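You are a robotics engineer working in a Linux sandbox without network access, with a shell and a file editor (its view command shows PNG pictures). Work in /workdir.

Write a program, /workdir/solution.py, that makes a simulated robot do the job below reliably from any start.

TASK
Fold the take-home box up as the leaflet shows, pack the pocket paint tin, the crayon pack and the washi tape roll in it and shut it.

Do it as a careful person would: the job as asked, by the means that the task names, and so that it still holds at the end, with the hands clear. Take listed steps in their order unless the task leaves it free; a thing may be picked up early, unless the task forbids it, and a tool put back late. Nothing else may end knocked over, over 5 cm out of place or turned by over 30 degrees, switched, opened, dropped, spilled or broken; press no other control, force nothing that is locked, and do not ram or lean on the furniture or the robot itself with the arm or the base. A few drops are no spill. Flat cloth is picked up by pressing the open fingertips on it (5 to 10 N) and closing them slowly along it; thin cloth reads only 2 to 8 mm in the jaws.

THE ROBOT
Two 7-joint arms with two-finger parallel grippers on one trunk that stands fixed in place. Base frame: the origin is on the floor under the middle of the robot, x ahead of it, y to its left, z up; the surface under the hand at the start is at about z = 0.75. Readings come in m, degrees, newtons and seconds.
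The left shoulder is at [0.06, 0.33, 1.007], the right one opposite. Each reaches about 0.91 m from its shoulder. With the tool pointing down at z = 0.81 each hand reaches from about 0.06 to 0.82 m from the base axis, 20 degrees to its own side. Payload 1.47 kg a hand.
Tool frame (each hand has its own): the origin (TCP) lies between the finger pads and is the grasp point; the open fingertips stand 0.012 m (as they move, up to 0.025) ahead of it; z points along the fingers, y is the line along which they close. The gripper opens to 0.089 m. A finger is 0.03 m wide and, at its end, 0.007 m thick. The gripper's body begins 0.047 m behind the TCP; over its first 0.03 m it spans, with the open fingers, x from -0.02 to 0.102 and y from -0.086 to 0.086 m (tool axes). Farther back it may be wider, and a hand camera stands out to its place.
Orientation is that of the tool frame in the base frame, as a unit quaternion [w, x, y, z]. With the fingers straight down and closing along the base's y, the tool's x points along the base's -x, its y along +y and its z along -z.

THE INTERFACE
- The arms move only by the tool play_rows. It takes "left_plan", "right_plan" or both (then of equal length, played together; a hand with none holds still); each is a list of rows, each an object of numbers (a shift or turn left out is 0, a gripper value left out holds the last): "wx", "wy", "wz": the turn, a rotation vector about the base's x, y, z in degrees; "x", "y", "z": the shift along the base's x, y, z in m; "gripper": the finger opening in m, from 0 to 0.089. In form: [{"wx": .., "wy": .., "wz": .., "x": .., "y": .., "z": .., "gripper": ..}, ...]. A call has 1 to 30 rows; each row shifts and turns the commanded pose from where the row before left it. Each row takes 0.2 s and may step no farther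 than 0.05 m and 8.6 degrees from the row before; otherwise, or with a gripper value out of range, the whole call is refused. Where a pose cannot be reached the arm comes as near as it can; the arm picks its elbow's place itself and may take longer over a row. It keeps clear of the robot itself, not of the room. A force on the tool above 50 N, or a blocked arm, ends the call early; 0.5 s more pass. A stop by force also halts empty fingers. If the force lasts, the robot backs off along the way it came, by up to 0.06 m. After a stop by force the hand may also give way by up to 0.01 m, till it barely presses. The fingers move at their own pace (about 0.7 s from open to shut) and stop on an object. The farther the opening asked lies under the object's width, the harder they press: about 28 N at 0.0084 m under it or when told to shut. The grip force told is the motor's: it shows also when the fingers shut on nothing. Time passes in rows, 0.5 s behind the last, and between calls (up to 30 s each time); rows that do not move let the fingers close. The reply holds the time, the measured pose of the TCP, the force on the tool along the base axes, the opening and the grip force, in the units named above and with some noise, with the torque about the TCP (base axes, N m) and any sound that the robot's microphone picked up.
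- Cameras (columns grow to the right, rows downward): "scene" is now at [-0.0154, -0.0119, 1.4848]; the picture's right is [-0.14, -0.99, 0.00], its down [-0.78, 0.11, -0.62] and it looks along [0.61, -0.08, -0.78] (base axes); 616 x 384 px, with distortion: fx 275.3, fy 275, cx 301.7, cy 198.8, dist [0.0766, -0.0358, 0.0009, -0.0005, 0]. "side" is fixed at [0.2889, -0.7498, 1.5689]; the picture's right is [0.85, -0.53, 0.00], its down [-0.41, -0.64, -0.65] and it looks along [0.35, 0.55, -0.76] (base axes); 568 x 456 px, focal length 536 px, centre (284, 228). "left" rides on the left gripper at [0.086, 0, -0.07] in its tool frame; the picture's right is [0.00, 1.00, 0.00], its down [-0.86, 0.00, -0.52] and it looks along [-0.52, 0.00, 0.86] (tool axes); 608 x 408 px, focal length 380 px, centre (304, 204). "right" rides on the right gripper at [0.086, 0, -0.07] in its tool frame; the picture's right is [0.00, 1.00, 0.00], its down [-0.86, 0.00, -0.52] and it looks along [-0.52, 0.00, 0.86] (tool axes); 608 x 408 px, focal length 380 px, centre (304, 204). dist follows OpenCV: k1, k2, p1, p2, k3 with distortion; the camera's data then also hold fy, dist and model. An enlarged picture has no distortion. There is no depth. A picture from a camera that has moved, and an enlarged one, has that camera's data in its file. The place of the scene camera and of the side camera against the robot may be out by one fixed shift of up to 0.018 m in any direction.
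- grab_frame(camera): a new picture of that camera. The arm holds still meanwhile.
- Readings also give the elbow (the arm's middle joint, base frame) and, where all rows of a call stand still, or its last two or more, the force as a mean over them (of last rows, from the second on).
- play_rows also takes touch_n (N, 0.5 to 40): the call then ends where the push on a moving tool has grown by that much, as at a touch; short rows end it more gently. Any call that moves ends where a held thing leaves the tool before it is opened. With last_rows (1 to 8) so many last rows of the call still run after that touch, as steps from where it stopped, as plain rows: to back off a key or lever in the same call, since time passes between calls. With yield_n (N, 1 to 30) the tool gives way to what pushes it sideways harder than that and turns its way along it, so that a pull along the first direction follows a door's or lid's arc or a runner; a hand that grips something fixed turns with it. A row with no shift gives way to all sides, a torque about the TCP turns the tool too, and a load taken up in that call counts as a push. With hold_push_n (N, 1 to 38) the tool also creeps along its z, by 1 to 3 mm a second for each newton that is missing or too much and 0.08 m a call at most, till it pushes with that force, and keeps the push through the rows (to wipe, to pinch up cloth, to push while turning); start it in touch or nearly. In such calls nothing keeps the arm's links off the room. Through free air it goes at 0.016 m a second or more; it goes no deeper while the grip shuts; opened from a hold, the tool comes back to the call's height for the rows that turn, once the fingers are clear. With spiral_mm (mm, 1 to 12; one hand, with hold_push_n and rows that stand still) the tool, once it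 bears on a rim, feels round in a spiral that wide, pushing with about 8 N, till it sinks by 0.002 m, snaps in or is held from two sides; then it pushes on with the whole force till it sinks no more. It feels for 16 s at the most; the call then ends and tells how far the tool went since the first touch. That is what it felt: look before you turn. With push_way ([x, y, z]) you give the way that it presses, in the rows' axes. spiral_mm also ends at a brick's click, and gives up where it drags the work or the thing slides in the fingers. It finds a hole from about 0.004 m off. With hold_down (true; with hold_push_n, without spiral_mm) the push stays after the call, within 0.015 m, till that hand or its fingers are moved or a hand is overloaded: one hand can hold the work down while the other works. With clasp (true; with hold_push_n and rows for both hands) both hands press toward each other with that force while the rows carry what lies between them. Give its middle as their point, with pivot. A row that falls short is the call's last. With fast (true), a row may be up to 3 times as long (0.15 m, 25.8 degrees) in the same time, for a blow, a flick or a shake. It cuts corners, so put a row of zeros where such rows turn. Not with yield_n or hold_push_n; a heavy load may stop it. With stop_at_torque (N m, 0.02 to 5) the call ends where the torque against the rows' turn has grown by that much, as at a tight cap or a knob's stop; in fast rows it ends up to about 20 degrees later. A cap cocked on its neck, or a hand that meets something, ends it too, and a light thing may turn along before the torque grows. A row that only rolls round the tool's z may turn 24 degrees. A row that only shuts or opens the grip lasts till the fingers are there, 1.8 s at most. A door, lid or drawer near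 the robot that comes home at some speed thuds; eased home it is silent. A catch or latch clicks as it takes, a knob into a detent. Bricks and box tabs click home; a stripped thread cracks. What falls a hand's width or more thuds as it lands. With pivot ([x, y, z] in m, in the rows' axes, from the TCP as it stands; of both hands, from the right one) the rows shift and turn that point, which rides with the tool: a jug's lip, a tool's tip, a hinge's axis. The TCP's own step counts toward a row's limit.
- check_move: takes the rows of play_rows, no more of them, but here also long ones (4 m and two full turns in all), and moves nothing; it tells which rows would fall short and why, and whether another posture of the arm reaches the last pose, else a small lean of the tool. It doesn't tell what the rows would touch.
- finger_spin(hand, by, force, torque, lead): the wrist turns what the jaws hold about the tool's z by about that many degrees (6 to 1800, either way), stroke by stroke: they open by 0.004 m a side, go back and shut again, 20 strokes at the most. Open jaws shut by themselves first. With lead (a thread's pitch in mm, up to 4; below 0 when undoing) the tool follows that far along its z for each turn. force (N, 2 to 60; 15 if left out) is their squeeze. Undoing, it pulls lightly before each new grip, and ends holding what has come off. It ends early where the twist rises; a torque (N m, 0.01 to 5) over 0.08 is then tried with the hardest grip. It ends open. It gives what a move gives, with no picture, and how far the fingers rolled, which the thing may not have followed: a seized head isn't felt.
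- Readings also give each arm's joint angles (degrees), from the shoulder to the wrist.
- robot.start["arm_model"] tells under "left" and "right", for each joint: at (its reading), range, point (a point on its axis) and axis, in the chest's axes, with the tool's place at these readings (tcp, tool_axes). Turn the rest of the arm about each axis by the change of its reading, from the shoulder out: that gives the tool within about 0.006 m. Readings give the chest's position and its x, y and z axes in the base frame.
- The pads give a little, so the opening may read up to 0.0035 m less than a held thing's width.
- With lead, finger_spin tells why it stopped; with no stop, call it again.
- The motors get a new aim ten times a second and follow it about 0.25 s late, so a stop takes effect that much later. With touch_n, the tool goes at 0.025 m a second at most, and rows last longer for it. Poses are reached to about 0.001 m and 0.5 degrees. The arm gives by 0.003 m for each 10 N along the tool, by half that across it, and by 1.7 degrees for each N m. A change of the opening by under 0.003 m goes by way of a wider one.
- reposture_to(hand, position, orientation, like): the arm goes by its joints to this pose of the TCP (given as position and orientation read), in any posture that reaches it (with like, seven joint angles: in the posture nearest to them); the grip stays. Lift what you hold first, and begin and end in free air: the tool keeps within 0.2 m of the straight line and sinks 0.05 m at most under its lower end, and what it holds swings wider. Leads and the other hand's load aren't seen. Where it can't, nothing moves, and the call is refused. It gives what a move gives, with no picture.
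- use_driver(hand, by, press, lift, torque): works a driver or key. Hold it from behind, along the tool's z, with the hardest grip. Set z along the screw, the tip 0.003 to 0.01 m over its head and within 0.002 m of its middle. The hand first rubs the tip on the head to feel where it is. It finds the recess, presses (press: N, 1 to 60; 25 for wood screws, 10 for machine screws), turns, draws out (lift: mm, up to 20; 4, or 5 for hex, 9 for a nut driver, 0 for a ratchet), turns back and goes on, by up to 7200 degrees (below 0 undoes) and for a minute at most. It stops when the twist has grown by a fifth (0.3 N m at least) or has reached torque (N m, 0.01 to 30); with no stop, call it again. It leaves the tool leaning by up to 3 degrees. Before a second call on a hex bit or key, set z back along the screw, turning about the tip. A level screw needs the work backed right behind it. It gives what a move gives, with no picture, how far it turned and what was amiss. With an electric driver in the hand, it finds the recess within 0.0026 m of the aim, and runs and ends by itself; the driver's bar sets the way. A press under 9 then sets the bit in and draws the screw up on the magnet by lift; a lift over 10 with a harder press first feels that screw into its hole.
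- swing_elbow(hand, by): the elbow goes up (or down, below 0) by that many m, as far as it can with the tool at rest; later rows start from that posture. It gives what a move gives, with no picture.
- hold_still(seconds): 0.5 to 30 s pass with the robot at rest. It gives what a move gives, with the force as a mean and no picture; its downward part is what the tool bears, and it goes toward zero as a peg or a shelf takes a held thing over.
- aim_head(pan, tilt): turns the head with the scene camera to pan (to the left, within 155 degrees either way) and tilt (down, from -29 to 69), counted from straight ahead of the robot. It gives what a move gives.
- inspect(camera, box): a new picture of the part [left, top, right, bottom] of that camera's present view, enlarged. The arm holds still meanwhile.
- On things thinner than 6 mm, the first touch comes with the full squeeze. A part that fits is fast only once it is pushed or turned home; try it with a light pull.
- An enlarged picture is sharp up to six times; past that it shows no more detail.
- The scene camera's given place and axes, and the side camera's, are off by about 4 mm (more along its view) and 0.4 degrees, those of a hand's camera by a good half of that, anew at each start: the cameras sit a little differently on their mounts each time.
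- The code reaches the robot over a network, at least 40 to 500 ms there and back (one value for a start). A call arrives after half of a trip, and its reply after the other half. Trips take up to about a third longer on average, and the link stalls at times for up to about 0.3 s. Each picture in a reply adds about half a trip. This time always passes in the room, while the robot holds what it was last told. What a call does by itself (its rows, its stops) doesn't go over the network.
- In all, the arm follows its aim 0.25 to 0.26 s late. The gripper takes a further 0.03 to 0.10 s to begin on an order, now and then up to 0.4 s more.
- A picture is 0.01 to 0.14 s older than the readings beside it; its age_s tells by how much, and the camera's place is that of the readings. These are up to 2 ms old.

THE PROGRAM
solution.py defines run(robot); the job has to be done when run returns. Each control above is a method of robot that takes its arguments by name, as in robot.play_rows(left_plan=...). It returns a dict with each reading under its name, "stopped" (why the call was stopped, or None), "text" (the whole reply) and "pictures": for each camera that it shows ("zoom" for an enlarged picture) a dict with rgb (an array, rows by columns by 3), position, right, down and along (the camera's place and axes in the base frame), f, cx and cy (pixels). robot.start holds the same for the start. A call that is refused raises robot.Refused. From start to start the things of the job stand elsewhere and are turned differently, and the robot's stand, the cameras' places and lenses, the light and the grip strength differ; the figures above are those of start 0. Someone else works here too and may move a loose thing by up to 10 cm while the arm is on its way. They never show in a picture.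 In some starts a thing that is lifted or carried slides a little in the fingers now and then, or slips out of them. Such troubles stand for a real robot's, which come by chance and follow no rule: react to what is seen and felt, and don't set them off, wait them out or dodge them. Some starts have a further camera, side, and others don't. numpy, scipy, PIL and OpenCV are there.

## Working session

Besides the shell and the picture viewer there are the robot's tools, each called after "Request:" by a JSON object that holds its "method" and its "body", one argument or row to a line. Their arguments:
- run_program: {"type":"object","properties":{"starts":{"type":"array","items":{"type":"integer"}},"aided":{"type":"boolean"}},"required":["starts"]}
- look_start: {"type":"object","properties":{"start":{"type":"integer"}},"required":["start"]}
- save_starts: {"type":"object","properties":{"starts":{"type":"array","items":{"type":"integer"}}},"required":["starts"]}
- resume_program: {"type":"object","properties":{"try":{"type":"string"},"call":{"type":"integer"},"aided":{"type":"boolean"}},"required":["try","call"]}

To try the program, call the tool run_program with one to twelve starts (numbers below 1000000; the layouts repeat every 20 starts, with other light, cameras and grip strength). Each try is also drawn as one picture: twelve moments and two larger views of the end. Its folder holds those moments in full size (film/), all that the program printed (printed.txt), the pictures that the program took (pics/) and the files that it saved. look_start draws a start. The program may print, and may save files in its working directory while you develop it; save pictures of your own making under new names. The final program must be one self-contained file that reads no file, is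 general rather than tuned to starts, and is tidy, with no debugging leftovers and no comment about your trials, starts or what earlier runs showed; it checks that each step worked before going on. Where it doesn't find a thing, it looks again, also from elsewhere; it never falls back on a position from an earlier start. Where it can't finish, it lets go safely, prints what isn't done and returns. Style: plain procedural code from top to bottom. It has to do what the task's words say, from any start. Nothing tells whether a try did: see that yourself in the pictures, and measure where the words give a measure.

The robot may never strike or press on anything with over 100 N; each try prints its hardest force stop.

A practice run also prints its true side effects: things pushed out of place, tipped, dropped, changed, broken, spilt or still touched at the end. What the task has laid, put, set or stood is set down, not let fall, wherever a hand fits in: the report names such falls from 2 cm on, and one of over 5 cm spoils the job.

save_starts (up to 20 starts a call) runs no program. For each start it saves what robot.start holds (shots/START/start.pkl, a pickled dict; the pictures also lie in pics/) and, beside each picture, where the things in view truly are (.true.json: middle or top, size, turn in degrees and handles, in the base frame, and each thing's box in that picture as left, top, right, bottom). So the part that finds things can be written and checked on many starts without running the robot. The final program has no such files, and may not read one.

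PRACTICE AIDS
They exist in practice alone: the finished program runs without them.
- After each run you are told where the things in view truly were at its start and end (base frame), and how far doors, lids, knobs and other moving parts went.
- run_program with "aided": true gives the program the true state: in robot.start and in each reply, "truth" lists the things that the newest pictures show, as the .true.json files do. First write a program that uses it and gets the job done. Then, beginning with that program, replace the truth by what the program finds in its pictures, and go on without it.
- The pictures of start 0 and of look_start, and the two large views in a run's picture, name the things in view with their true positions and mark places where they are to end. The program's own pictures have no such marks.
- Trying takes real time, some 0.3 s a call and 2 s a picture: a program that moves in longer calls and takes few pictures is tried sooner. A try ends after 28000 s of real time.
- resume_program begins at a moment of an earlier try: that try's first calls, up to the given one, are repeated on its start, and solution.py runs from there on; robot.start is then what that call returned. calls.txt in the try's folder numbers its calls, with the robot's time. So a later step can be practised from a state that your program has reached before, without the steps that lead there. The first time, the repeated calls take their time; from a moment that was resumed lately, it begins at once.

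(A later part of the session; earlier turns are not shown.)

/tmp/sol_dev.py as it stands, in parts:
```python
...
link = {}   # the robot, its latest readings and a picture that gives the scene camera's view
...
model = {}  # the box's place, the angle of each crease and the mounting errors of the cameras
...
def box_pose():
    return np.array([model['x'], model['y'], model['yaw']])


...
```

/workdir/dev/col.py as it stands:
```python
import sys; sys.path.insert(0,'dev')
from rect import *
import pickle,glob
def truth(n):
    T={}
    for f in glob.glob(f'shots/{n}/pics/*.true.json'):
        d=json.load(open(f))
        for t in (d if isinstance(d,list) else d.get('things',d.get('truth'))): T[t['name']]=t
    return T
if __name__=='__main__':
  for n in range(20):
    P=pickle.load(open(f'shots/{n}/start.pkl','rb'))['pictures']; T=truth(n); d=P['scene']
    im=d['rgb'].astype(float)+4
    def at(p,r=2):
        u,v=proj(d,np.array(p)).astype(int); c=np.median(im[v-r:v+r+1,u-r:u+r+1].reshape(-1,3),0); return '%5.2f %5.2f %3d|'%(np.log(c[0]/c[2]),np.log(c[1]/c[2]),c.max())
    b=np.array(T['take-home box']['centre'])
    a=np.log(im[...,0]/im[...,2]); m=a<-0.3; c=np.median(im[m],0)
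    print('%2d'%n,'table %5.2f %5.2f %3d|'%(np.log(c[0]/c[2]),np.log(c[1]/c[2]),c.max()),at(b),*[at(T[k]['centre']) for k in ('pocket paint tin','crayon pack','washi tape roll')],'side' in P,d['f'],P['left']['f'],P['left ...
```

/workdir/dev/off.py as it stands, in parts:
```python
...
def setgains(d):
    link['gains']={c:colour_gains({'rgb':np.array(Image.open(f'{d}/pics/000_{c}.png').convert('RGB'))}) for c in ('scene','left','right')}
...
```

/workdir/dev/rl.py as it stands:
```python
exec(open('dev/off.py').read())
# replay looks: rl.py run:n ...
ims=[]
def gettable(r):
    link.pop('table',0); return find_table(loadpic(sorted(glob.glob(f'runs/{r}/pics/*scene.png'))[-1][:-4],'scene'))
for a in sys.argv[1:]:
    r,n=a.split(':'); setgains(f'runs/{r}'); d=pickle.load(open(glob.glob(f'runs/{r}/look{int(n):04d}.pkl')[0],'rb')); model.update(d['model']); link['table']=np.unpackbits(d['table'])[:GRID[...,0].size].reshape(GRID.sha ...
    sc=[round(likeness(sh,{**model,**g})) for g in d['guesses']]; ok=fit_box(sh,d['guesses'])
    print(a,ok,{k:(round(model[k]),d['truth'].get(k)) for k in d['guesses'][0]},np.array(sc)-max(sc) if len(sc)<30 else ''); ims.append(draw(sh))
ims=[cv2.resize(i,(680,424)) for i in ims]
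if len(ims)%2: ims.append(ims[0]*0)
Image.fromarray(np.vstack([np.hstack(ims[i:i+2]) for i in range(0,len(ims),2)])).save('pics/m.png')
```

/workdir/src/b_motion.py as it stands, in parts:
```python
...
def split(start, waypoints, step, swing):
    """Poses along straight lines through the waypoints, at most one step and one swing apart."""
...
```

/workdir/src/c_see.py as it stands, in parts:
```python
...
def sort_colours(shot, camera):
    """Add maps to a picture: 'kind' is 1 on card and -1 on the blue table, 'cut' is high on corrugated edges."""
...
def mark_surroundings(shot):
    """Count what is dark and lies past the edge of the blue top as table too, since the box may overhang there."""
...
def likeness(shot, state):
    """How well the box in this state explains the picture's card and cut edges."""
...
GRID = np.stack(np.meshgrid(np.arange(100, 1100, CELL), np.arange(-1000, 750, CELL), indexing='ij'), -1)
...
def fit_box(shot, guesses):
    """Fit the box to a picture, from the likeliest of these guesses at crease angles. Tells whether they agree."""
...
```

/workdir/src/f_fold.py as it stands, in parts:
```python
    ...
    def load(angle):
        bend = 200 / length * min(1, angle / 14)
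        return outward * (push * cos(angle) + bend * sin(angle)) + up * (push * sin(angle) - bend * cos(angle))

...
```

Request:
{"method": "run_program", "body": {
  "starts": [400,401,405,406,409,410,413,415,412,418]
}}

```text
start 400: the program ran to its end; ended at 830 s after 491 calls; force stops 0; side effects: none; picture: runs/097_start400/film.png
truly, at the start (base frame, m): take-home box middle [0.626, -0.22, 0.751], turned -179.0 degrees; pocket paint tin middle [0.51, 0.098, 0.759], turned 156.0 degrees; take-home box inside top [0.626, -0.221, 0.753], turned -179.0 degrees; crayon pack middle [0.786, 0.158, 0.759], turned -171.0 degrees; washi tape roll middle [0.634, 0.047, 0.759], turned -111.0 degrees; take-home box right side middle [0.518, -0.222, 0.751], turned to -0.0 degrees (shut 90.0, open 0.0); take-home box right front ear middle [0.516, -0.109, 0.751], turned to -0.0 degrees (shut 90.0, open 0.0); take-home box inner wall middle [0.622, -0.047, 0.751], turned to -0.0 degrees (shut 90.0, open 0.0); take-home box right back ear middle [0.52, -0.334, 0.751], turned to 0.0 degrees (shut 90.0, open 0.0); take-home box wall top middle [0.623, -0.076, 0.751], turned to -0.0 degrees (shut 90.0, open 0.0); take-home box front wall middle [0.624, -0.106, 0.751], turned to -0.0 degrees (shut 90.0, open 0.0); take-home box back wall middle [0.628, -0.333, 0.751], turned to -0.0 degrees (shut 90.0, open 0.0); take-home box right lid wing middle [0.533, -0.446, 0.751], turned to 0.0 degrees (shut 90.0, open 0.0); take-home box left front ear middle [0.732, -0.105, 0.751], turned to -0.0 degrees (shut 90.0, open 0.0); take-home box lid middle [0.631, -0.441, 0.751], turned to 0.0 degrees (shut 90.0, open 0.0); take-home box left side middle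 [0.734, -0.217, 0.751], turned to -0.0 degrees (shut 90.0, open 0.0)
truly, at the end (base frame, m): take-home box middle [0.517, -0.058, 0.751], turned 178.0 degrees; pocket paint tin middle [0.479, -0.089, 0.762], turned 89.0 degrees; take-home box inside top [0.517, -0.059, 0.753], turned 178.0 degrees; crayon pack middle [0.547, -0.085, 0.762], turned -92.0 degrees; washi tape roll middle [0.499, -0.014, 0.762], turned -163.0 degrees
truly, parts that move: take-home box right side turns from 90 (shut) to 0 (open) degrees: -0 at the start, -0 to 158.1 on the way, 89.7 at the end; take-home box right front ear turns from 90 (shut) to 0 (open) degrees: -0 at the start, -68 to 156.4 on the way, 89.6 at the end; take-home box inner wall turns from 90 (shut) to 0 (open) degrees: -0 at the start, -0.7 to 108.9 on the way, 85.3 at the end; take-home box right back ear turns from 90 (shut) to 0 (open) degrees: 0 at the start, -68 to 163.9 on the way, 89.5 at the end; take-home box wall top turns from 90 (shut) to 0 (open) degrees: -0 at the start, -0 to 122.8 on the way, 93.9 at the end; take-home box front wall turns from 90 (shut) to 0 (open) degrees: -0 at the start, -0.1 to 90.7 on the way, 89.5 at the end; take-home box back wall turns from 90 (shut) to 0 (open) degrees: -0 at the start, -0.1 to 90.5 on the way, 87.6 at the end; take-home box right lid wing turns from 90 (shut) to 0 (open) degrees: 0 at the start, 0 to 164.3 on the way, 88 at the end
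Could not make room: the fingers met something over the paint tin.
  work [520. -60.  -2.]
The box is folded, packed and shut.

start 401: the program ran to its end; ended at 836 s after 491 calls; force stops 0; side effects: none; picture: runs/097_start401/film.png
truly, at the start (base frame, m): take-home box middle [0.473, -0.179, 0.751], turned 141.0 degrees; pocket paint tin middle [0.453, 0.156, 0.759], turned -111.0 degrees; take-home box inside top [0.472, -0.18, 0.753], turned 141.0 degrees; crayon pack middle [0.603, 0.113, 0.759], turned -110.0 degrees; washi tape roll middle [0.384, 0.069, 0.759], turned -89.0 degrees; take-home box back wall middle [0.402, -0.267, 0.751], turned to -0.0 degrees (shut 90.0, open 0.0); take-home box right back ear middle [0.318, -0.199, 0.751], turned to 0.0 degrees (shut 90.0, open 0.0); take-home box right side middle [0.389, -0.111, 0.751], turned to -0.0 degrees (shut 90.0, open 0.0); take-home box right front ear middle [0.459, -0.024, 0.751], turned to -0.0 degrees (shut 90.0, open 0.0); take-home box left back ear middle [0.486, -0.334, 0.751], turned to 0.0 degrees (shut 90.0, open 0.0); take-home box left side middle [0.557, -0.247, 0.751], turned to -0.0 degrees (shut 90.0, open 0.0); take-home box lid middle [0.334, -0.351, 0.751], turned to -0.0 degrees (shut 90.0, open 0.0); take-home box front wall middle [0.544, -0.091, 0.751], turned to -0.0 degrees (shut 90.0, open 0.0); take-home box right lid wing middle [0.256, -0.293, 0.751], turned to 0.0 degrees (shut 90.0, open 0.0); take-home box wall top middle [0.563, -0.068, 0.751], turned to -0.0 degrees (shut 90.0, open 0.0); take-home box left lid wing middle [0.408, -0.415, 0.751], turned to 0.0 degrees (shut 90.0, open 0.0)
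truly, at the end (base frame, m): take-home box middle [0.426, -0.133, 0.751], turned 180.0 degrees; pocket paint tin middle [0.394, -0.167, 0.762], turned -90.0 degrees; take-home box inside top [0.426, -0.134, 0.753], turned 180.0 degrees; crayon pack middle [0.459, -0.163, 0.762], turned -90.0 degrees; washi tape roll middle [0.41, -0.093, 0.762], turned -142.0 degrees; take-home box right back ear middle [0.373, -0.216, 0.778], turned to 89.5 degrees (shut 90.0, open 0.0); take-home box back wall middle [0.425, -0.22, 0.778], turned to 87.6 degrees (shut 90.0, open 0.0); take-home box left back ear middle [0.478, -0.216, 0.778], turned to 89.5 degrees (shut 90.0, open 0.0); take-home box lid middle [0.426, -0.14, 0.805], turned to 92.1 degrees (shut 90.0, open 0.0); take-home box right lid wing middle [0.348, -0.136, 0.784], turned to 88.0 degrees (shut 90.0, open 0.0)
truly, parts that move: take-home box back wall turns from 90 (shut) to 0 (open) degrees: -0 at the start, -0.1 to 90.5 on the way, 87.6 at the end; take-home box right back ear turns from 90 (shut) to 0 (open) degrees: 0 at the start, -53.5 to 162.2 on the way, 89.5 at the end; take-home box right side turns from 90 (shut) to 0 (open) degrees: -0 at the start, -0 to 154 on the way, 89.5 at the end; take-home box right front ear turns from 90 (shut) to 0 (open) degrees: -0 at the start, -53.6 to 155.8 on the way, 89.6 at the end; take-home box left back ear turns from 90 (shut) to 0 (open) degrees: 0 at the start, -69.9 to 166.4 on the way, 89.5 at the end; take-home box left side turns from 90 (shut) to 0 (open) degrees: -0 at the start, -0 to 158.8 on the way, 89.5 at the end; take-home box lid turns from 90 (shut) to 0 (open) degrees: -0 at the start, -0.2 to 92.1 on the way, 92.1 at the end; take-home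 box front wall turns from 90 (shut) to 0 (open) degrees: -0 at the start, -0.1 to 90.6 on the way, 89.5 at the end
  work [ 430. -130.    0.]
Could not pack the items: the crayon pack is not in the fingers.
Could not pack the items: the tape roll slipped out.
The box is folded, packed and shut.

start 405: the program ran to its end; ended at 910 s after 499 calls; force stops 0; side effects: none; picture: runs/097_start405/film.png
truly, at the start (base frame, m): take-home box middle [0.506, -0.105, 0.751], turned -172.0 degrees; pocket paint tin middle [0.598, 0.121, 0.759], turned 28.0 degrees; take-home box inside top [0.506, -0.107, 0.753], turned -172.0 degrees; crayon pack middle [0.393, 0.154, 0.759], turned 177.0 degrees; washi tape roll middle [0.354, 0.072, 0.759], turned -161.0 degrees; take-home box back wall middle [0.522, -0.217, 0.751], turned to -0.0 degrees (shut 90.0, open 0.0); take-home box left back ear middle [0.629, -0.201, 0.751], turned to 0.0 degrees (shut 90.0, open 0.0); take-home box left side middle [0.613, -0.089, 0.751], turned to -0.0 degrees (shut 90.0, open 0.0); take-home box lid middle [0.538, -0.324, 0.751], turned to 0.0 degrees (shut 90.0, open 0.0); take-home box right back ear middle [0.415, -0.232, 0.751], turned to 0.0 degrees (shut 90.0, open 0.0); take-home box left lid wing middle [0.635, -0.313, 0.751], turned to 0.0 degrees (shut 90.0, open 0.0); take-home box right side middle [0.399, -0.121, 0.751], turned to -0.0 degrees (shut 90.0, open 0.0); take-home box right lid wing middle [0.442, -0.341, 0.751], turned to 0.0 degrees (shut 90.0, open 0.0); take-home box front wall middle [0.489, 0.007, 0.751], turned to -0.0 degrees (shut 90.0, open 0.0); box leaflet middle [0.816, -0.277, 0.883], turned -87.0 degrees; take-home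 box left front ear middle [0.596, 0.022, 0.751], turned to -0.0 degrees (shut 90.0, open 0.0)
truly, at the end (base frame, m): take-home box middle [0.458, -0.101, 0.751], turned 179.0 degrees; pocket paint tin middle [0.423, -0.13, 0.762], turned 89.0 degrees; take-home box inside top [0.458, -0.103, 0.753], turned 179.0 degrees; crayon pack middle [0.489, -0.131, 0.762], turned 89.0 degrees; washi tape roll middle [0.435, -0.062, 0.762], turned 153.0 degrees; take-home box right back ear middle [0.404, -0.184, 0.778], turned to 89.5 degrees (shut 90.0, open 0.0); take-home box back wall middle [0.456, -0.189, 0.778], turned to 87.6 degrees (shut 90.0, open 0.0); take-home box left back ear middle [0.509, -0.186, 0.778], turned to 89.5 degrees (shut 90.0, open 0.0)
truly, parts that move: take-home box back wall turns from 90 (shut) to 0 (open) degrees: -0 at the start, -0 to 90.5 on the way, 87.6 at the end; take-home box left back ear turns from 90 (shut) to 0 (open) degrees: 0 at the start, -68.1 to 165.6 on the way, 89.5 at the end; take-home box left side turns from 90 (shut) to 0 (open) degrees: -0 at the start, -0 to 158.5 on the way, 89.6 at the end; take-home box lid turns from 90 (shut) to 0 (open) degrees: 0 at the start, -0.3 to 92.9 on the way, 92.9 at the end; take-home box right back ear turns from 90 (shut) to 0 (open) degrees: 0 at the start, -60 to 163.4 on the way, 89.5 at the end; take-home box left lid wing turns from 90 (shut) to 0 (open) degrees: 0 at the start, 0 to 165.5 on the way, 88.5 at the end; take-home box right side turns from 90 (shut) to 0 (open) degrees: -0 at the start, -0 to 155.7 on the way, 89.6 at the end; take-home box right lid wing turns from 90 (shut) to 0 (open) degrees: 0 at the start, 0 to 166.1 on the way, 89.9 at the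 end
  work [ 460. -100.    0.]
Could not pack the items: the paint tin slipped out.
The box is folded, packed and shut.

start 406: the program ran to its end; ended at 812 s after 472 calls; force stops 1, the hardest at 50 N; side effects: none; picture: runs/097_start406/film.png
truly, at the start (base frame, m): take-home box middle [0.329, -0.009, 0.751], turned 177.0 degrees; pocket paint tin middle [0.358, 0.286, 0.759], turned -119.0 degrees; take-home box inside top [0.329, -0.011, 0.753], turned 177.0 degrees; crayon pack middle [0.534, 0.259, 0.759], turned -67.0 degrees; washi tape roll middle [0.546, 0.152, 0.759], turned 142.0 degrees; take-home box left back ear middle [0.43, -0.128, 0.751], turned to 0.0 degrees (shut 90.0, open 0.0); box leaflet middle [0.643, -0.226, 0.883], turned -108.0 degrees; take-home box left side middle [0.437, -0.015, 0.751], turned to -0.0 degrees (shut 90.0, open 0.0); take-home box back wall middle [0.322, -0.122, 0.751], turned to -0.0 degrees (shut 90.0, open 0.0); take-home box left lid wing middle [0.413, -0.239, 0.751], turned to 0.0 degrees (shut 90.0, open 0.0); take-home box lid middle [0.315, -0.23, 0.751], turned to 0.0 degrees (shut 90.0, open 0.0); take-home box inner wall middle [0.339, 0.163, 0.751], turned to -0.0 degrees (shut 90.0, open 0.0); take-home box left front ear middle [0.443, 0.097, 0.751], turned to -0.0 degrees (shut 90.0, open 0.0); take-home box wall top middle [0.337, 0.134, 0.751], turned to -0.0 degrees (shut 90.0, open 0.0); take-home box front wall middle [0.336, 0.104, 0.751], turned to -0.0 degrees (shut 90.0, open 0.0); take-home box right back ear middle [0.214, -0.115, 0.751], turned to 0.0 degrees (shut 90.0, open 0.0)
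truly, at the end (base frame, m): take-home box middle [0.352, -0.028, 0.751], turned -170.0 degrees; pocket paint tin middle [0.329, -0.062, 0.762], turned -81.0 degrees; take-home box inside top [0.352, -0.03, 0.753], turned -170.0 degrees; crayon pack middle [0.388, -0.047, 0.762], turned -82.0 degrees; washi tape roll middle [0.322, 0.002, 0.762], turned 106.0 degrees; folded painting t-shirt middle [0.589, 0.675, 0.781], turned -89.0 degrees; take-home box wall top middle [0.337, 0.054, 0.804], turned to 93.7 degrees (shut 90.0, open 0.0)
truly, parts that move: take-home box left back ear turns from 90 (shut) to 0 (open) degrees: 0 at the start, -73.1 to 165.6 on the way, 89.5 at the end; take-home box left side turns from 90 (shut) to 0 (open) degrees: -0 at the start, -0 to 159.7 on the way, 89.8 at the end; take-home box back wall turns from 90 (shut) to 0 (open) degrees: -0 at the start, -3.3 to 90.5 on the way, 87.6 at the end; take-home box left lid wing turns from 90 (shut) to 0 (open) degrees: 0 at the start, 0 to 167.6 on the way, 88.6 at the end; take-home box lid turns from 90 (shut) to 0 (open) degrees: 0 at the start, -0.1 to 92.2 on the way, 92.2 at the end; take-home box inner wall turns from 90 (shut) to 0 (open) degrees: -0 at the start, -0.6 to 107.9 on the way, 85.5 at the end; take-home box left front ear turns from 90 (shut) to 0 (open) degrees: -0 at the start, -73.1 to 155.9 on the way, 89.6 at the end; take-home box wall top turns from 90 (shut) to 0 (open) degrees: -0 at the start, -0 to 121.8 on the way, 93.7 at the end
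  work [350. -30.  10.]
Could not fold the back ears: the right hand was stopped in row 12 (left hand): the force on the tool passed its limit at 50 N (the readings are from after the stop); the commanded pose is now the measured one.
The box is folded, packed and shut.

start 409: the program ran to its end; ended at 1094 s after 558 calls; force stops 0; side effects: none; picture: runs/097_start409/film.png
truly, at the start (base frame, m): take-home box middle [0.473, -0.188, 0.751], turned 172.0 degrees; pocket paint tin middle [0.507, 0.24, 0.759], turned -123.0 degrees; take-home box inside top [0.473, -0.19, 0.753], turned 172.0 degrees; crayon pack middle [0.544, 0.082, 0.759], turned -95.0 degrees; washi tape roll middle [0.415, 0.09, 0.759], turned -125.0 degrees; take-home box right side middle [0.366, -0.173, 0.751], turned to -0.0 degrees (shut 90.0, open 0.0); take-home box back wall middle [0.457, -0.3, 0.751], turned to -0.0 degrees (shut 90.0, open 0.0); take-home box right back ear middle [0.35, -0.284, 0.751], turned to 0.0 degrees (shut 90.0, open 0.0); take-home box front wall middle [0.49, -0.076, 0.751], turned to -0.0 degrees (shut 90.0, open 0.0); take-home box right front ear middle [0.383, -0.061, 0.751], turned to -0.0 degrees (shut 90.0, open 0.0); take-home box inner wall middle [0.498, -0.017, 0.751], turned to -0.0 degrees (shut 90.0, open 0.0); take-home box wall top middle [0.494, -0.046, 0.751], turned to -0.0 degrees (shut 90.0, open 0.0); take-home box left side middle [0.58, -0.203, 0.751], turned to -0.0 degrees (shut 90.0, open 0.0); take-home box left back ear middle [0.564, -0.315, 0.751], turned to 0.0 degrees (shut 90.0, open 0.0); take-home box left front ear middle [0.596, -0.092, 0.751], turned to -0.0 degrees (shut 90.0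, open 0.0); take-home box lid middle [0.442, -0.407, 0.751], turned to -0.0 degrees (shut 90.0, open 0.0)
truly, at the end (base frame, m): take-home box middle [0.468, -0.086, 0.751], turned 178.0 degrees; pocket paint tin middle [0.433, -0.114, 0.762], turned -92.0 degrees; take-home box inside top [0.468, -0.088, 0.753], turned 178.0 degrees; crayon pack middle [0.498, -0.111, 0.762], turned -92.0 degrees; washi tape roll middle [0.446, -0.046, 0.762], turned -171.0 degrees; take-home box right back ear middle [0.412, -0.167, 0.778], turned to 89.5 degrees (shut 90.0, open 0.0); take-home box back wall middle [0.464, -0.174, 0.778], turned to 87.6 degrees (shut 90.0, open 0.0)
truly, parts that move: take-home box right side turns from 90 (shut) to 0 (open) degrees: -0 at the start, -0.1 to 155.3 on the way, 89.4 at the end; take-home box back wall turns from 90 (shut) to 0 (open) degrees: -0 at the start, -0.3 to 90.5 on the way, 87.6 at the end; take-home box right back ear turns from 90 (shut) to 0 (open) degrees: 0 at the start, -58.1 to 172 on the way, 89.5 at the end; take-home box front wall turns from 90 (shut) to 0 (open) degrees: -0 at the start, -0 to 90.6 on the way, 89.5 at the end; take-home box right front ear turns from 90 (shut) to 0 (open) degrees: -0 at the start, -58.2 to 154.9 on the way, 89.6 at the end; take-home box inner wall turns from 90 (shut) to 0 (open) degrees: -0 at the start, -1.6 to 109.6 on the way, 87.5 at the end; take-home box wall top turns from 90 (shut) to 0 (open) degrees: -0 at the start, -0 to 123.4 on the way, 91.8 at the end; take-home box left side turns from 90 (shut) to 0 (open) degrees: -0 at the start, -0 to 157.5 on the way, 89.4 at the end
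  work [470. -90.  -2.]
Could not fold and lock the front wall: the tabs are not in their slots.
Could not fold and lock the front wall: the tabs are not in their slots.
Could not fold and lock the front wall: the tabs are not in their slots.
The box is folded, packed and shut.

start 410: the program ran to its end; ended at 784 s after 457 calls; force stops 0; side effects: none; picture: runs/097_start410/film.png
truly, at the start (base frame, m): take-home box middle [0.516, -0.171, 0.751], turned 155.0 degrees; pocket paint tin middle [0.467, 0.125, 0.759], turned -51.0 degrees; take-home box inside top [0.515, -0.172, 0.753], turned 155.0 degrees; crayon pack middle [0.692, 0.108, 0.759], turned -137.0 degrees; washi tape roll middle [0.629, 0.201, 0.759], turned 63.0 degrees; take-home box right side middle [0.417, -0.125, 0.751], turned to -0.0 degrees (shut 90.0, open 0.0); take-home box right front ear middle [0.465, -0.023, 0.751], turned to -0.0 degrees (shut 90.0, open 0.0); take-home box right back ear middle [0.37, -0.227, 0.751], turned to 0.0 degrees (shut 90.0, open 0.0); take-home box front wall middle [0.563, -0.068, 0.751], turned to -0.0 degrees (shut 90.0, open 0.0); take-home box back wall middle [0.468, -0.273, 0.751], turned to -0.0 degrees (shut 90.0, open 0.0); take-home box wall top middle [0.576, -0.041, 0.751], turned to -0.0 degrees (shut 90.0, open 0.0); take-home box inner wall middle [0.588, -0.014, 0.751], turned to -0.0 degrees (shut 90.0, open 0.0); take-home box left side middle [0.614, -0.216, 0.751], turned to -0.0 degrees (shut 90.0, open 0.0); take-home box left front ear middle [0.661, -0.114, 0.751], turned to -0.0 degrees (shut 90.0, open 0.0); take-home box left back ear middle [0.566, -0.318, 0.751], turned to 0.0 degrees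 (shut 90.0, open 0.0); take-home box right lid wing middle [0.332, -0.333, 0.751], turned to 0.0 degrees (shut 90.0, open 0.0)
truly, at the end (base frame, m): take-home box middle [0.48, -0.087, 0.751], turned -177.0 degrees; pocket paint tin middle [0.452, -0.121, 0.762], turned -88.0 degrees; take-home box inside top [0.48, -0.088, 0.753], turned -177.0 degrees; crayon pack middle [0.511, -0.106, 0.762], turned -87.0 degrees; washi tape roll middle [0.456, -0.052, 0.762], turned 18.0 degrees; take-home box right back ear middle [0.432, -0.173, 0.778], turned to 89.5 degrees (shut 90.0, open 0.0); take-home box back wall middle [0.484, -0.174, 0.778], turned to 87.6 degrees (shut 90.0, open 0.0)
truly, parts that move: take-home box right side turns from 90 (shut) to 0 (open) degrees: -0 at the start, -0 to 155.2 on the way, 89.3 at the end; take-home box right front ear turns from 90 (shut) to 0 (open) degrees: -0 at the start, -58.7 to 155.1 on the way, 89.6 at the end; take-home box right back ear turns from 90 (shut) to 0 (open) degrees: 0 at the start, -58.7 to 167.7 on the way, 89.5 at the end; take-home box front wall turns from 90 (shut) to 0 (open) degrees: -0 at the start, -0.1 to 90.6 on the way, 89.5 at the end; take-home box back wall turns from 90 (shut) to 0 (open) degrees: -0 at the start, -0.3 to 90.5 on the way, 87.6 at the end; take-home box wall top turns from 90 (shut) to 0 (open) degrees: -0 at the start, -0 to 122.8 on the way, 90.9 at the end; take-home box inner wall turns from 90 (shut) to 0 (open) degrees: -0 at the start, -0 to 108.8 on the way, 88.3 at the end; take-home box left side turns from 90 (shut) to 0 (open) degrees: -0 at the start, -0 to 156 on the way, 89.3 at the end
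  work [480. -90.   2.]
The box is folded, packed and shut.

start 413: the program ran to its end; ended at 883 s after 459 calls; force stops 0; side effects: none; picture: runs/097_start413/film.png
truly, at the start (base frame, m): take-home box middle [0.565, -0.163, 0.751], turned -170.0 degrees; pocket paint tin middle [0.445, 0.148, 0.759], turned -5.0 degrees; take-home box inside top [0.565, -0.165, 0.753], turned -170.0 degrees; crayon pack middle [0.615, 0.158, 0.759], turned 79.0 degrees; washi tape roll middle [0.561, 0.303, 0.759], turned -30.0 degrees; take-home box right side middle [0.458, -0.182, 0.751], turned to -0.0 degrees (shut 90.0, open 0.0); take-home box right front ear middle [0.438, -0.071, 0.751], turned to -0.0 degrees (shut 90.0, open 0.0); take-home box front wall middle [0.545, -0.051, 0.751], turned to -0.0 degrees (shut 90.0, open 0.0); take-home box wall top middle [0.539, -0.022, 0.751], turned to -0.0 degrees (shut 90.0, open 0.0); take-home box inner wall middle [0.534, 0.007, 0.751], turned to -0.0 degrees (shut 90.0, open 0.0); take-home box right back ear middle [0.479, -0.293, 0.751], turned to 0.0 degrees (shut 90.0, open 0.0); take-home box back wall middle [0.585, -0.274, 0.751], turned to -0.0 degrees (shut 90.0, open 0.0); take-home box left side middle [0.671, -0.143, 0.751], turned to -0.0 degrees (shut 90.0, open 0.0); take-home box left front ear middle [0.651, -0.033, 0.751], turned to -0.0 degrees (shut 90.0, open 0.0); take-home box left back ear middle [0.691, -0.254, 0.751], turned to 0.0 degrees (shut 90.0, open 0.0); take-home box right lid wing middle [0.509, -0.401, 0.751], turned to 0.0 degrees (shut 90.0, open 0.0)
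truly, at the end (base frame, m): take-home box middle [0.476, -0.085, 0.751], turned -178.0 degrees; pocket paint tin middle [0.442, -0.119, 0.762], turned -88.0 degrees; take-home box inside top [0.477, -0.087, 0.753], turned -178.0 degrees; crayon pack middle [0.509, -0.11, 0.762], turned 92.0 degrees; washi tape roll middle [0.451, -0.048, 0.762], turned -85.0 degrees; take-home box right back ear middle [0.428, -0.171, 0.778], turned to 89.5 degrees (shut 90.0, open 0.0); take-home box back wall middle [0.48, -0.173, 0.778], turned to 87.6 degrees (shut 90.0, open 0.0)
truly, parts that move: take-home box right side turns from 90 (shut) to 0 (open) degrees: -0 at the start, -0 to 159 on the way, 89.7 at the end; take-home box right front ear turns from 90 (shut) to 0 (open) degrees: -0 at the start, -70.9 to 154.7 on the way, 89.6 at the end; take-home box front wall turns from 90 (shut) to 0 (open) degrees: -0 at the start, -0.1 to 90.6 on the way, 89.5 at the end; take-home box wall top turns from 90 (shut) to 0 (open) degrees: -0 at the start, -0 to 119.6 on the way, 93.8 at the end; take-home box inner wall turns from 90 (shut) to 0 (open) degrees: -0 at the start, -0.4 to 108.5 on the way, 85.4 at the end; take-home box right back ear turns from 90 (shut) to 0 (open) degrees: 0 at the start, -70.9 to 162.5 on the way, 89.5 at the end; take-home box back wall turns from 90 (shut) to 0 (open) degrees: -0 at the start, -0 to 90.5 on the way, 87.6 at the end; take-home box left side turns from 90 (shut) to 0 (open) degrees: -0 at the start, -0 to 157.2 on the way, 89.7 at the end
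  work [480. -90.   2.]
The box is folded, packed and shut.

start 415: the program ran to its end; ended at 1019 s after 593 calls; force stops 4, the hardest at 66 N; side effects: none; picture: runs/097_start415/film.png
truly, at the start (base frame, m): take-home box middle [0.534, -0.188, 0.751], turned -176.0 degrees; pocket paint tin middle [0.459, 0.109, 0.759], turned 85.0 degrees; take-home box inside top [0.534, -0.189, 0.753], turned -176.0 degrees; crayon pack middle [0.596, 0.254, 0.759], turned 3.0 degrees; washi tape roll middle [0.615, 0.07, 0.759], turned -56.0 degrees; take-home box right side middle [0.426, -0.195, 0.751], turned to -0.0 degrees (shut 90.0, open 0.0); take-home box inner wall middle [0.522, -0.015, 0.751], turned to -0.0 degrees (shut 90.0, open 0.0); take-home box right back ear middle [0.434, -0.308, 0.751], turned to 0.0 degrees (shut 90.0, open 0.0); take-home box wall top middle [0.524, -0.045, 0.751], turned to -0.0 degrees (shut 90.0, open 0.0); take-home box right front ear middle [0.418, -0.083, 0.751], turned to -0.0 degrees (shut 90.0, open 0.0); take-home box back wall middle [0.542, -0.301, 0.751], turned to -0.0 degrees (shut 90.0, open 0.0); take-home box front wall middle [0.526, -0.075, 0.751], turned to -0.0 degrees (shut 90.0, open 0.0); take-home box right lid wing middle [0.453, -0.419, 0.751], turned to 0.0 degrees (shut 90.0, open 0.0); take-home box left side middle [0.642, -0.18, 0.751], turned to -0.0 degrees (shut 90.0, open 0.0); take-home box left front ear middle [0.634, -0.068, 0.751], turned to -0.0 degrees (shut 90.0, open 0.0); take-home box lid middle [0.55, -0.408, 0.751], turned to 0.0 degrees (shut 90.0, open 0.0)
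truly, at the end (base frame, m): take-home box middle [0.476, -0.089, 0.751], turned -179.0 degrees; pocket paint tin middle [0.443, -0.121, 0.762], turned 91.0 degrees; take-home box inside top [0.476, -0.091, 0.753], turned -179.0 degrees; crayon pack middle [0.507, -0.112, 0.762], turned 91.0 degrees; washi tape roll middle [0.448, -0.05, 0.762], turned -25.0 degrees; take-home box lid flap middle [0.479, -0.332, 0.892], turned to 62.7 degrees (shut 90.0, open 0.0); take-home box right lid wing middle [0.398, -0.273, 0.828], turned to 81.1 degrees (shut 90.0, open 0.0); take-home box lid middle [0.478, -0.285, 0.811], turned to 47.1 degrees (shut 90.0, open 0.0); take-home box left lid wing middle [0.554, -0.271, 0.828], turned to 92.6 degrees (shut 90.0, open 0.0); take-home box right back ear middle [0.42, -0.188, 0.778], turned to 58.8 degrees (shut 90.0, open 0.0); take-home box back wall middle [0.477, -0.203, 0.751], turned to 0.0 degrees (shut 90.0, open 0.0)
truly, parts that move: take-home box right side turns from 90 (shut) to 0 (open) degrees: -0 at the start, -0 to 154.1 on the way, 89.2 at the end; take-home box inner wall turns from 90 (shut) to 0 (open) degrees: -0 at the start, -0.1 to 108.6 on the way, 90 at the end; take-home box right back ear turns from 90 (shut) to 0 (open) degrees: 0 at the start, -54 to 61.4 on the way, 58.8 at the end; take-home box wall top turns from 90 (shut) to 0 (open) degrees: -0 at the start, -0.1 to 119.1 on the way, 89.2 at the end; take-home box right front ear turns from 90 (shut) to 0 (open) degrees: -0 at the start, -54.1 to 154.9 on the way, 89.6 at the end; take-home box back wall turns from 90 (shut) to 0 (open) degrees: -0 at the start, -0.2 to 6.4 on the way, 0 at the end; take-home box front wall turns from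 90 (shut) to 0 (open) degrees: -0 at the start, -0.1 to 90.6 on the way, 89.5 at the end; take-home box right lid wing turns from 90 (shut) to 0 (open) degrees: 0 at the start, 0 to 165.1 on the way, 81.1 at the end
  work [480. -90.   2.]
Could not fold the first side: the right hand was stopped in row 14 (left hand): the force on the tool passed its limit at 50 N (the readings are from after the stop); the commanded pose is now the measured one.
Could not fold the back ears: the right hand was stopped in row 13 (left hand): the force on the tool passed its limit at 50 N (the readings are from after the stop); the commanded pose is now the measured one.
Could not pack the items: the paint tin slipped out.
Could not pack the items: the crayon pack slipped out.
Could not shut the lid: the right hand was stopped in row 10 (right hand): the force on the tool passed its limit at 63 N (the readings are from after the stop); the commanded pose is now the measured one.
Could not shut the lid: the right hand was stopped in row 10 (right hand): the force on the tool passed its limit at 66 N (the readings are from after the stop); the commanded pose is now the measured one.
Could not shut the lid: the box does not look as it should.
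Could not shut the lid: the box does not look as it should.
Could not shut the lid: the box does not look as it should.
Not done: shut the lid.

start 412: the program ran to its end; ended at 789 s after 429 calls; force stops 0; side effects: none; picture: runs/097_start412/film.png
truly, at the start (base frame, m): take-home box middle [0.452, -0.082, 0.751], turned -166.0 degrees; pocket paint tin middle [0.488, 0.203, 0.759], turned 154.0 degrees; take-home box inside top [0.453, -0.084, 0.753], turned -166.0 degrees; crayon pack middle [0.686, 0.113, 0.759], turned -118.0 degrees; washi tape roll middle [0.363, 0.16, 0.759], turned -82.0 degrees; take-home box back wall middle [0.481, -0.192, 0.751], turned to -0.0 degrees (shut 90.0, open 0.0); take-home box left front ear middle [0.529, 0.054, 0.751], turned to -0.0 degrees (shut 90.0, open 0.0); take-home box right side middle [0.348, -0.109, 0.751], turned to -0.0 degrees (shut 90.0, open 0.0); take-home box inner wall middle [0.409, 0.085, 0.751], turned to -0.0 degrees (shut 90.0, open 0.0); take-home box left side middle [0.557, -0.055, 0.751], turned to -0.0 degrees (shut 90.0, open 0.0); take-home box wall top middle [0.417, 0.057, 0.751], turned to -0.0 degrees (shut 90.0, open 0.0); take-home box right back ear middle [0.376, -0.218, 0.751], turned to 0.0 degrees (shut 90.0, open 0.0); take-home box front wall middle [0.424, 0.028, 0.751], turned to -0.0 degrees (shut 90.0, open 0.0); take-home box left back ear middle [0.585, -0.164, 0.751], turned to 0.0 degrees (shut 90.0, open 0.0); take-home box right front ear middle [0.32, 0.0, 0.751], turned to -0.0 degrees (shut 90.0, open 0.0); take-home box lid middle [0.508, -0.296, 0.751], turned to 0.0 degrees (shut 90.0, open 0.0)
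truly, at the end (base frame, m): take-home box middle [0.441, -0.123, 0.751], turned -178.0 degrees; pocket paint tin middle [0.409, -0.153, 0.762], turned 92.0 degrees; take-home box inside top [0.441, -0.124, 0.753], turned -178.0 degrees; crayon pack middle [0.474, -0.147, 0.762], turned -88.0 degrees; washi tape roll middle [0.417, -0.086, 0.762], turned -126.0 degrees; take-home box right back ear middle [0.392, -0.208, 0.778], turned to 89.5 degrees (shut 90.0, open 0.0); take-home box back wall middle [0.445, -0.21, 0.778], turned to 87.6 degrees (shut 90.0, open 0.0); take-home box left back ear middle [0.497, -0.204, 0.778], turned to 89.5 degrees (shut 90.0, open 0.0)
truly, parts that move: take-home box back wall turns from 90 (shut) to 0 (open) degrees: -0 at the start, -0 to 90.5 on the way, 87.6 at the end; take-home box left front ear turns from 90 (shut) to 0 (open) degrees: -0 at the start, -68.9 to 156.5 on the way, 89.6 at the end; take-home box right side turns from 90 (shut) to 0 (open) degrees: -0 at the start, -0 to 156.6 on the way, 89.6 at the end; take-home box inner wall turns from 90 (shut) to 0 (open) degrees: -0 at the start, -0 to 108.7 on the way, 85.4 at the end; take-home box left side turns from 90 (shut) to 0 (open) degrees: -0 at the start, -0 to 158.7 on the way, 89.7 at the end; take-home box wall top turns from 90 (shut) to 0 (open) degrees: -0 at the start, -0 to 117.6 on the way, 93.8 at the end; take-home box right back ear turns from 90 (shut) to 0 (open) degrees: 0 at the start, -63.4 to 164 on the way, 89.5 at the end; take-home box front wall turns from 90 (shut) to 0 (open) degrees: -0 at the start, -0.1 to 90.6 on the way, 89.5 at the end
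  work [ 440. -120.    2.]
The box is folded, packed and shut.

start 418: the program ran to its end; ended at 835 s after 470 calls; force stops 0; side effects: none; picture: runs/097_start418/film.png
truly, at the start (base frame, m): take-home box middle [0.437, -0.002, 0.751], turned -179.0 degrees; pocket paint tin middle [0.483, 0.27, 0.759], turned -160.0 degrees; take-home box inside top [0.437, -0.004, 0.753], turned -179.0 degrees; crayon pack middle [0.258, 0.113, 0.759], turned -72.0 degrees; washi tape roll middle [0.317, 0.206, 0.759], turned -91.0 degrees; take-home box back wall middle [0.438, -0.115, 0.751], turned to -0.0 degrees (shut 90.0, open 0.0); take-home box inner wall middle [0.435, 0.171, 0.751], turned to -0.0 degrees (shut 90.0, open 0.0); take-home box left back ear middle [0.546, -0.113, 0.751], turned to 0.0 degrees (shut 90.0, open 0.0); take-home box wall top middle [0.435, 0.141, 0.751], turned to -0.0 degrees (shut 90.0, open 0.0); take-home box right back ear middle [0.33, -0.116, 0.751], turned to 0.0 degrees (shut 90.0, open 0.0); take-home box left side middle [0.545, -0.001, 0.751], turned to -0.0 degrees (shut 90.0, open 0.0); take-home box lid middle [0.44, -0.223, 0.751], turned to 0.0 degrees (shut 90.0, open 0.0); take-home box front wall middle [0.435, 0.111, 0.751], turned to -0.0 degrees (shut 90.0, open 0.0); box leaflet middle [0.667, -0.238, 0.883], turned -93.0 degrees; take-home box right side middle [0.329, -0.003, 0.751], turned to -0.0 degrees (shut 90.0, open 0.0); take-home box right front ear middle [0.327, 0.109, 0.751], turned to -0.0 degrees (shut 90.0, open 0.0)
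truly, at the end (base frame, m): take-home box middle [0.36, -0.038, 0.751], turned -170.0 degrees; pocket paint tin middle [0.331, -0.076, 0.762], turned -80.0 degrees; take-home box inside top [0.361, -0.04, 0.753], turned -170.0 degrees; crayon pack middle [0.397, -0.061, 0.762], turned -80.0 degrees; washi tape roll middle [0.33, -0.005, 0.762], turned -126.0 degrees; folded painting t-shirt middle [0.589, 0.675, 0.781], turned -89.0 degrees
truly, parts that move: take-home box back wall turns from 90 (shut) to 0 (open) degrees: -0 at the start, -0 to 90.5 on the way, 87.6 at the end; take-home box inner wall turns from 90 (shut) to 0 (open) degrees: -0 at the start, -1.6 to 107.9 on the way, 85.3 at the end; take-home box left back ear turns from 90 (shut) to 0 (open) degrees: 0 at the start, -70.4 to 164 on the way, 89.5 at the end; take-home box wall top turns from 90 (shut) to 0 (open) degrees: -0 at the start, -0 to 124.3 on the way, 93.9 at the end; take-home box right back ear turns from 90 (shut) to 0 (open) degrees: 0 at the start, -66.5 to 164.3 on the way, 89.5 at the end; take-home box left side turns from 90 (shut) to 0 (open) degrees: -0 at the start, -0 to 158.9 on the way, 89.7 at the end; take-home box lid turns from 90 (shut) to 0 (open) degrees: 0 at the start, -0.3 to 92.3 on the way, 92.3 at the end; take-home box front wall turns from 90 (shut) to 0 (open) degrees: -0 at the start, -0 to 90.6 on the way, 89.5 at the end
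  work [360. -40.  10.]
Could not fold the far wing: the far wing did not come up.
The box is folded, packed and shut.
```

```bash
cd /workdir; sed -n '/#2/,/#9/p' runs/097_start415/looks.txt; grep -n "passed" runs/097_start415/trace.txt runs/097_start406/trace.txt | cut -c1-220
```

```text
#2 fold the first side @64 t=95
  L65 (535,-186,4.1)
  L72 (536,-187,3.9)
  L84 (536,-187,4.0) sN=19
  L101 (550,-184,7.3) sN=81 efN=-7 ebN=-7
#2 fold the first side @101 t=156
  L102 (550,-184,7.3) efN=-4 ebN=-4
  L113 (480,-88,2.3)
  L120 (482,-91,2.2)
  L133 (482,-91,2.2) sN=85 efN=-25 ebN=-25
#3 slide the box within reach @133 t=215
  L139 (482,-90,2.2)
#4 fold the second side @139 t=224
  L140 (482,-90,2.2)
  L146 (483,-92,2.0)
  L161 (484,-92,2.0) sF=19
  L175 (483,-92,1.7) sF=87 efF=-43 ebF=-32
#5 fold the back ears @175 t=288
  L176 (483,-92,1.7)
  L191 (500,-64,7.2) efF=-31 ebN=90
#5 fold the back ears @191 t=314
  L192 (500,-64,7.2)
  L203 (480,-89,2.5)
  L209 (481,-90,2.4)
  L216 (479,-90,1.6) ebF=91 ebN=88
#6 fold the front ears @220 t=367
  L226 (479,-90,1.6)
  L232 (479,-90,1.6)
  L239 (479,-90,1.6) efN=83
  L245 (479,-90,1.7) efF=86 ebN=86
#7 fold and lock the front wall @249 t=422
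  L253 (479,-89,1.7)
  L271 (479,-90,1.7) B=58 C=7
  L281 (479,-90,1.9) A=37 B=55
  L311 (479,-89,1.9) A=89 B=90 C=90 sF=90 sN=88 efF=90 efN=88 ebN=83
#8 raise the back wall @311 t=520
  L317 (479,-89,1.8) efF=87
  L325 (479,-89,1.8)
  L333 (479,-88,1.5) efN=86 ebN=80 lid=8
  L347 (479,-89,1.5) A=93 bk=4 lid=27
#9 fold the near wing @347 t=590
runs/097_start415/trace.txt:74:90 t142 _run_code.fold_side:988 R[-47.2 -39.9  35.7] F[-1. -1.  6.] g0.0/22 STOP stopped in row 14 (left hand): the force on the tool passed 
runs/097_start415/trace.txt:152:179 t299 fold_ears.fold_ear:1035 R[-64.4 -94.6  21.7] F[-0.  2.  0.] g63.1/0 STOP stopped in row 13 (left hand): the force on the tool passed 
runs/097_start415/trace.txt:466:536 t920 _run_code.shut_lid:1316 R[  5.8 -64.8 144.6] F[0. 0. 5.] g0.1/0 STOP stopped in row 10 (right hand): the force on the tool passed
runs/097_start415/trace.txt:480:552 t954 _run_code.shut_lid:1316 R[  2.8 -60.9 143.1] F[-0.  1.  5.] g0.1/0 STOP stopped in row 10 (right hand): the force on the tool passed
runs/097_start406/trace.txt:100:120 t205 fold_ears.fold_ear:1035 R[ -69.1 -108.    23.1] F[-2. -1.  2.] g63.6/0 L[ 7.9 58.4  5.8] F[-0.  2.  4.] g0.0/0 STOP stopped in row 12 (left hand): the force on the tool passed  id
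```

```bash
cd /workdir; python dev/rl.py 097_start415:191 097_start415:192 097_start415:216 097_start415:226
```

```text
097_start415:191 True {'near back ear': (90, None)} 
097_start415:192 True {} [0]
097_start415:216 True {'far back ear': (91, None)} 
097_start415:226 True {} [0]
```

View /workdir/pics/m.png

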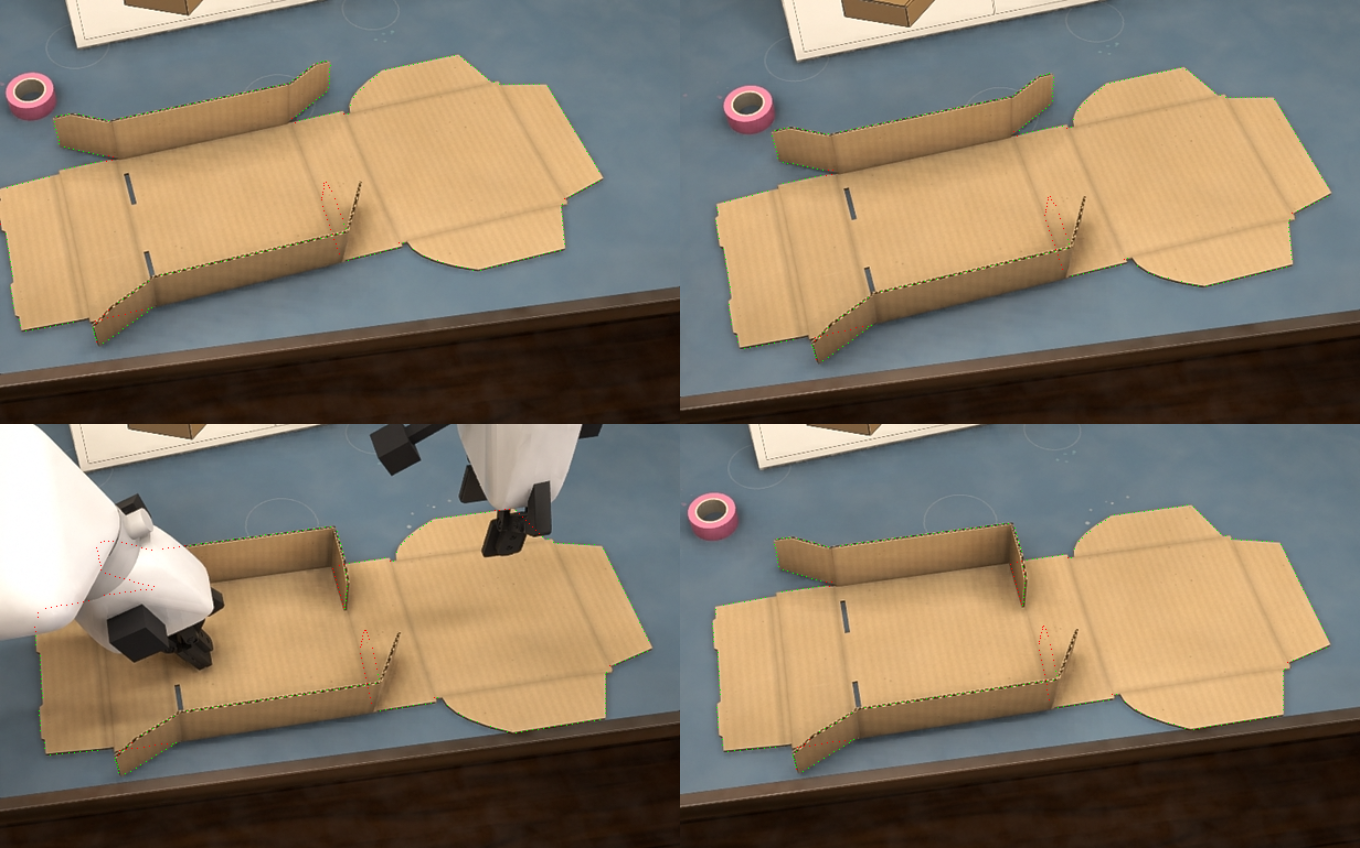

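```bash
cd /workdir; cat > dev/o11.py <<'EOF'
exec(open('dev/off.py').read())
r,n=sys.argv[1].split(':'); name=sys.argv[2]
setgains(f'runs/{r}'); d=pickle.load(open(f'runs/{r}/look{int(n):04d}.pkl','rb')); model.update(d['model']); link['table']=np.unpackbits(d['table'])[:GRID[...,0].size].reshape(GRID.shape[:2]); sh=mark_surroundings(sort_colours(d['shot'],'scene'))
print('prior',model[name],box_pose(),d['guesses'][:2],len(d['guesses']))
for rnd in range(2):
    A=list(range(-40,116,5)); sc=np.array([likeness(sh,{**model,name:a}) for a in A]); print(dict(zip(A,(sc-sc.max()).astype(int).tolist())))
    fit_box(sh,d['guesses']); print(model[name],box_pose())
EOF
python dev/o11.py 097_start415:191 'near back ear'; python dev/o11.py 097_start415:192 'near back ear'; cat dev/off.py | head -40
```

```text
prior -24.869219665759427 [483.04 -92.4    1.75] [{'near back ear': -40}, {'near back ear': -35}] 32
{-40: -870, -35: -833, -30: -714, -25: -611, -20: -425, -15: -249, -10: -103, -5: -82, 0: 0, 5: -27, 10: -144, 15: -15, 20: -164, 25: -113, 30: -432, 35: -217, 40: -250, 45: -260, 50: -273, 55: -285, 60: -328, 65: -333, 70: -348, 75: -350, 80: -367, 85: -384, 90: -380, 95: -523, 100: -172, 105: -82, 110: -414, 115: -164}
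89.74776964820514 [500.22 -63.93   7.24]
{-40: -2448, -35: -2414, -30: -2331, -25: -2177, -20: -1968, -15: -1943, -10: -1738, -5: -1647, 0: -1451, 5: -1513, 10: -1663, 15: -1552, 20: -1525, 25: -1402, 30: -1215, 35: -1168, 40: -1077, 45: -899, 50: -437, 55: 0, 60: 0, 65: -134, 70: -639, 75: -911, 80: -1069, 85: -1151, 90: -1207, 95: -1247, 100: -1535, 105: -1624, 110: -1527, 115: -1603}
59.10333073518048 [500.38 -63.87   7.19]
prior 89.74813816063654 [500.23 -63.93   7.24] [{}] 1
{-40: -2550, -35: -2507, -30: -2460, -25: -2258, -20: -2042, -15: -1956, -10: -1863, -5: -1713, 0: -1596, 5: -1674, 10: -1575, 15: -1468, 20: -1345, 25: -1472, 30: -1275, 35: -1220, 40: -1103, 45: -902, 50: -406, 55: -1, 60: 0, 65: -119, 70: -682, 75: -988, 80: -1143, 85: -1222, 90: -1281, 95: -1327, 100: -1610, 105: -1439, 110: -1412, 115: -1303}
89.23647900203707 [500.46 -63.88   7.19]
{-40: -2536, -35: -2505, -30: -2444, -25: -2254, -20: -2106, -15: -1949, -10: -2029, -5: -1595, 0: -1682, 5: -1665, 10: -1744, 15: -1645, 20: -1524, 25: -1395, 30: -1270, 35: -1211, 40: -1094, 45: -888, 50: -384, 55: -1, 60: 0, 65: -136, 70: -696, 75: -997, 80: -1151, 85: -1230, 90: -1286, 95: -1329, 100: -1692, 105: -1686, 110: -1583, 115: -1386}
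88.7223321965125 [500.45 -63.86   7.18]
import sys,glob,json,pickle,time; sys.path.insert(0,'dev')
import numpy as np
from PIL import Image
np.set_printoptions(precision=2,suppress=True,linewidth=200)
for f in sorted(glob.glob('src/[a-y]_*.py')): exec(compile(open(f).read(),f,'exec'))
from col import truth
def loadpic(p,cam):
    d=json.load(open(p+'.json')); d['rgb']=np.array(Image.open(p+'.png').convert('RGB')); return sort_colours(d,cam)
def truepose(T):
    names={'base':'','front wall':' front wall','back wall':' back wall','far side':' left side','near side':' right side','lid':' lid','wall top':' wall top'}
    A=[];B=[]
    for k,v in names.items():
        t=T.get('take-home box'+v)
        if t:
            o=np.array(PANELS[k][3]); A.append((o.max(0)+o.min(0))/2); B.append(np.array(t['centre'][:2])*1000)
    A=np.array(A);B=np.array(B); a=A-A.mean(0); b=B-B.mean(0)
    y=np.degrees(np.arctan2((a[:,0]*b[:,1]-a[:,1]*b[:,0]).sum(),(a*b).sum()))
    return np.array([*(B.mean(0)-rz(y)[:2,:2]@A.mean(0)),y])
def draw(shot,span=4):
    im=shot['rgb'].copy(); flat,n,found,good=match_rim(shot,span); px=rim_pixels(shot,model,flat)
    for p,g in zip(px,good):
        if 0<=p[0]<im.shape[1]-1 and 0<=p[1]<im.shape[0]-1: im[int(round(p[1])),int(round(p[0]))]=(0,255,0) if g else (255,0,0)
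    return im
def reset():
    model.clear(); model.update({k:0.0 for k in PANELS},x=500.0,y=-100.0,yaw=0.0); model.update({(c,i):0.0 for c in ('scene','right') for i in range(6)})
def setgains(d):
    link['gains']={c:colour_gains({'rgb':np.array(Image.open(f'{d}/pics/000_{c}.png').convert('RGB'))}) for c in ('scene','left','right')}
link.setdefault('gains',{})
```

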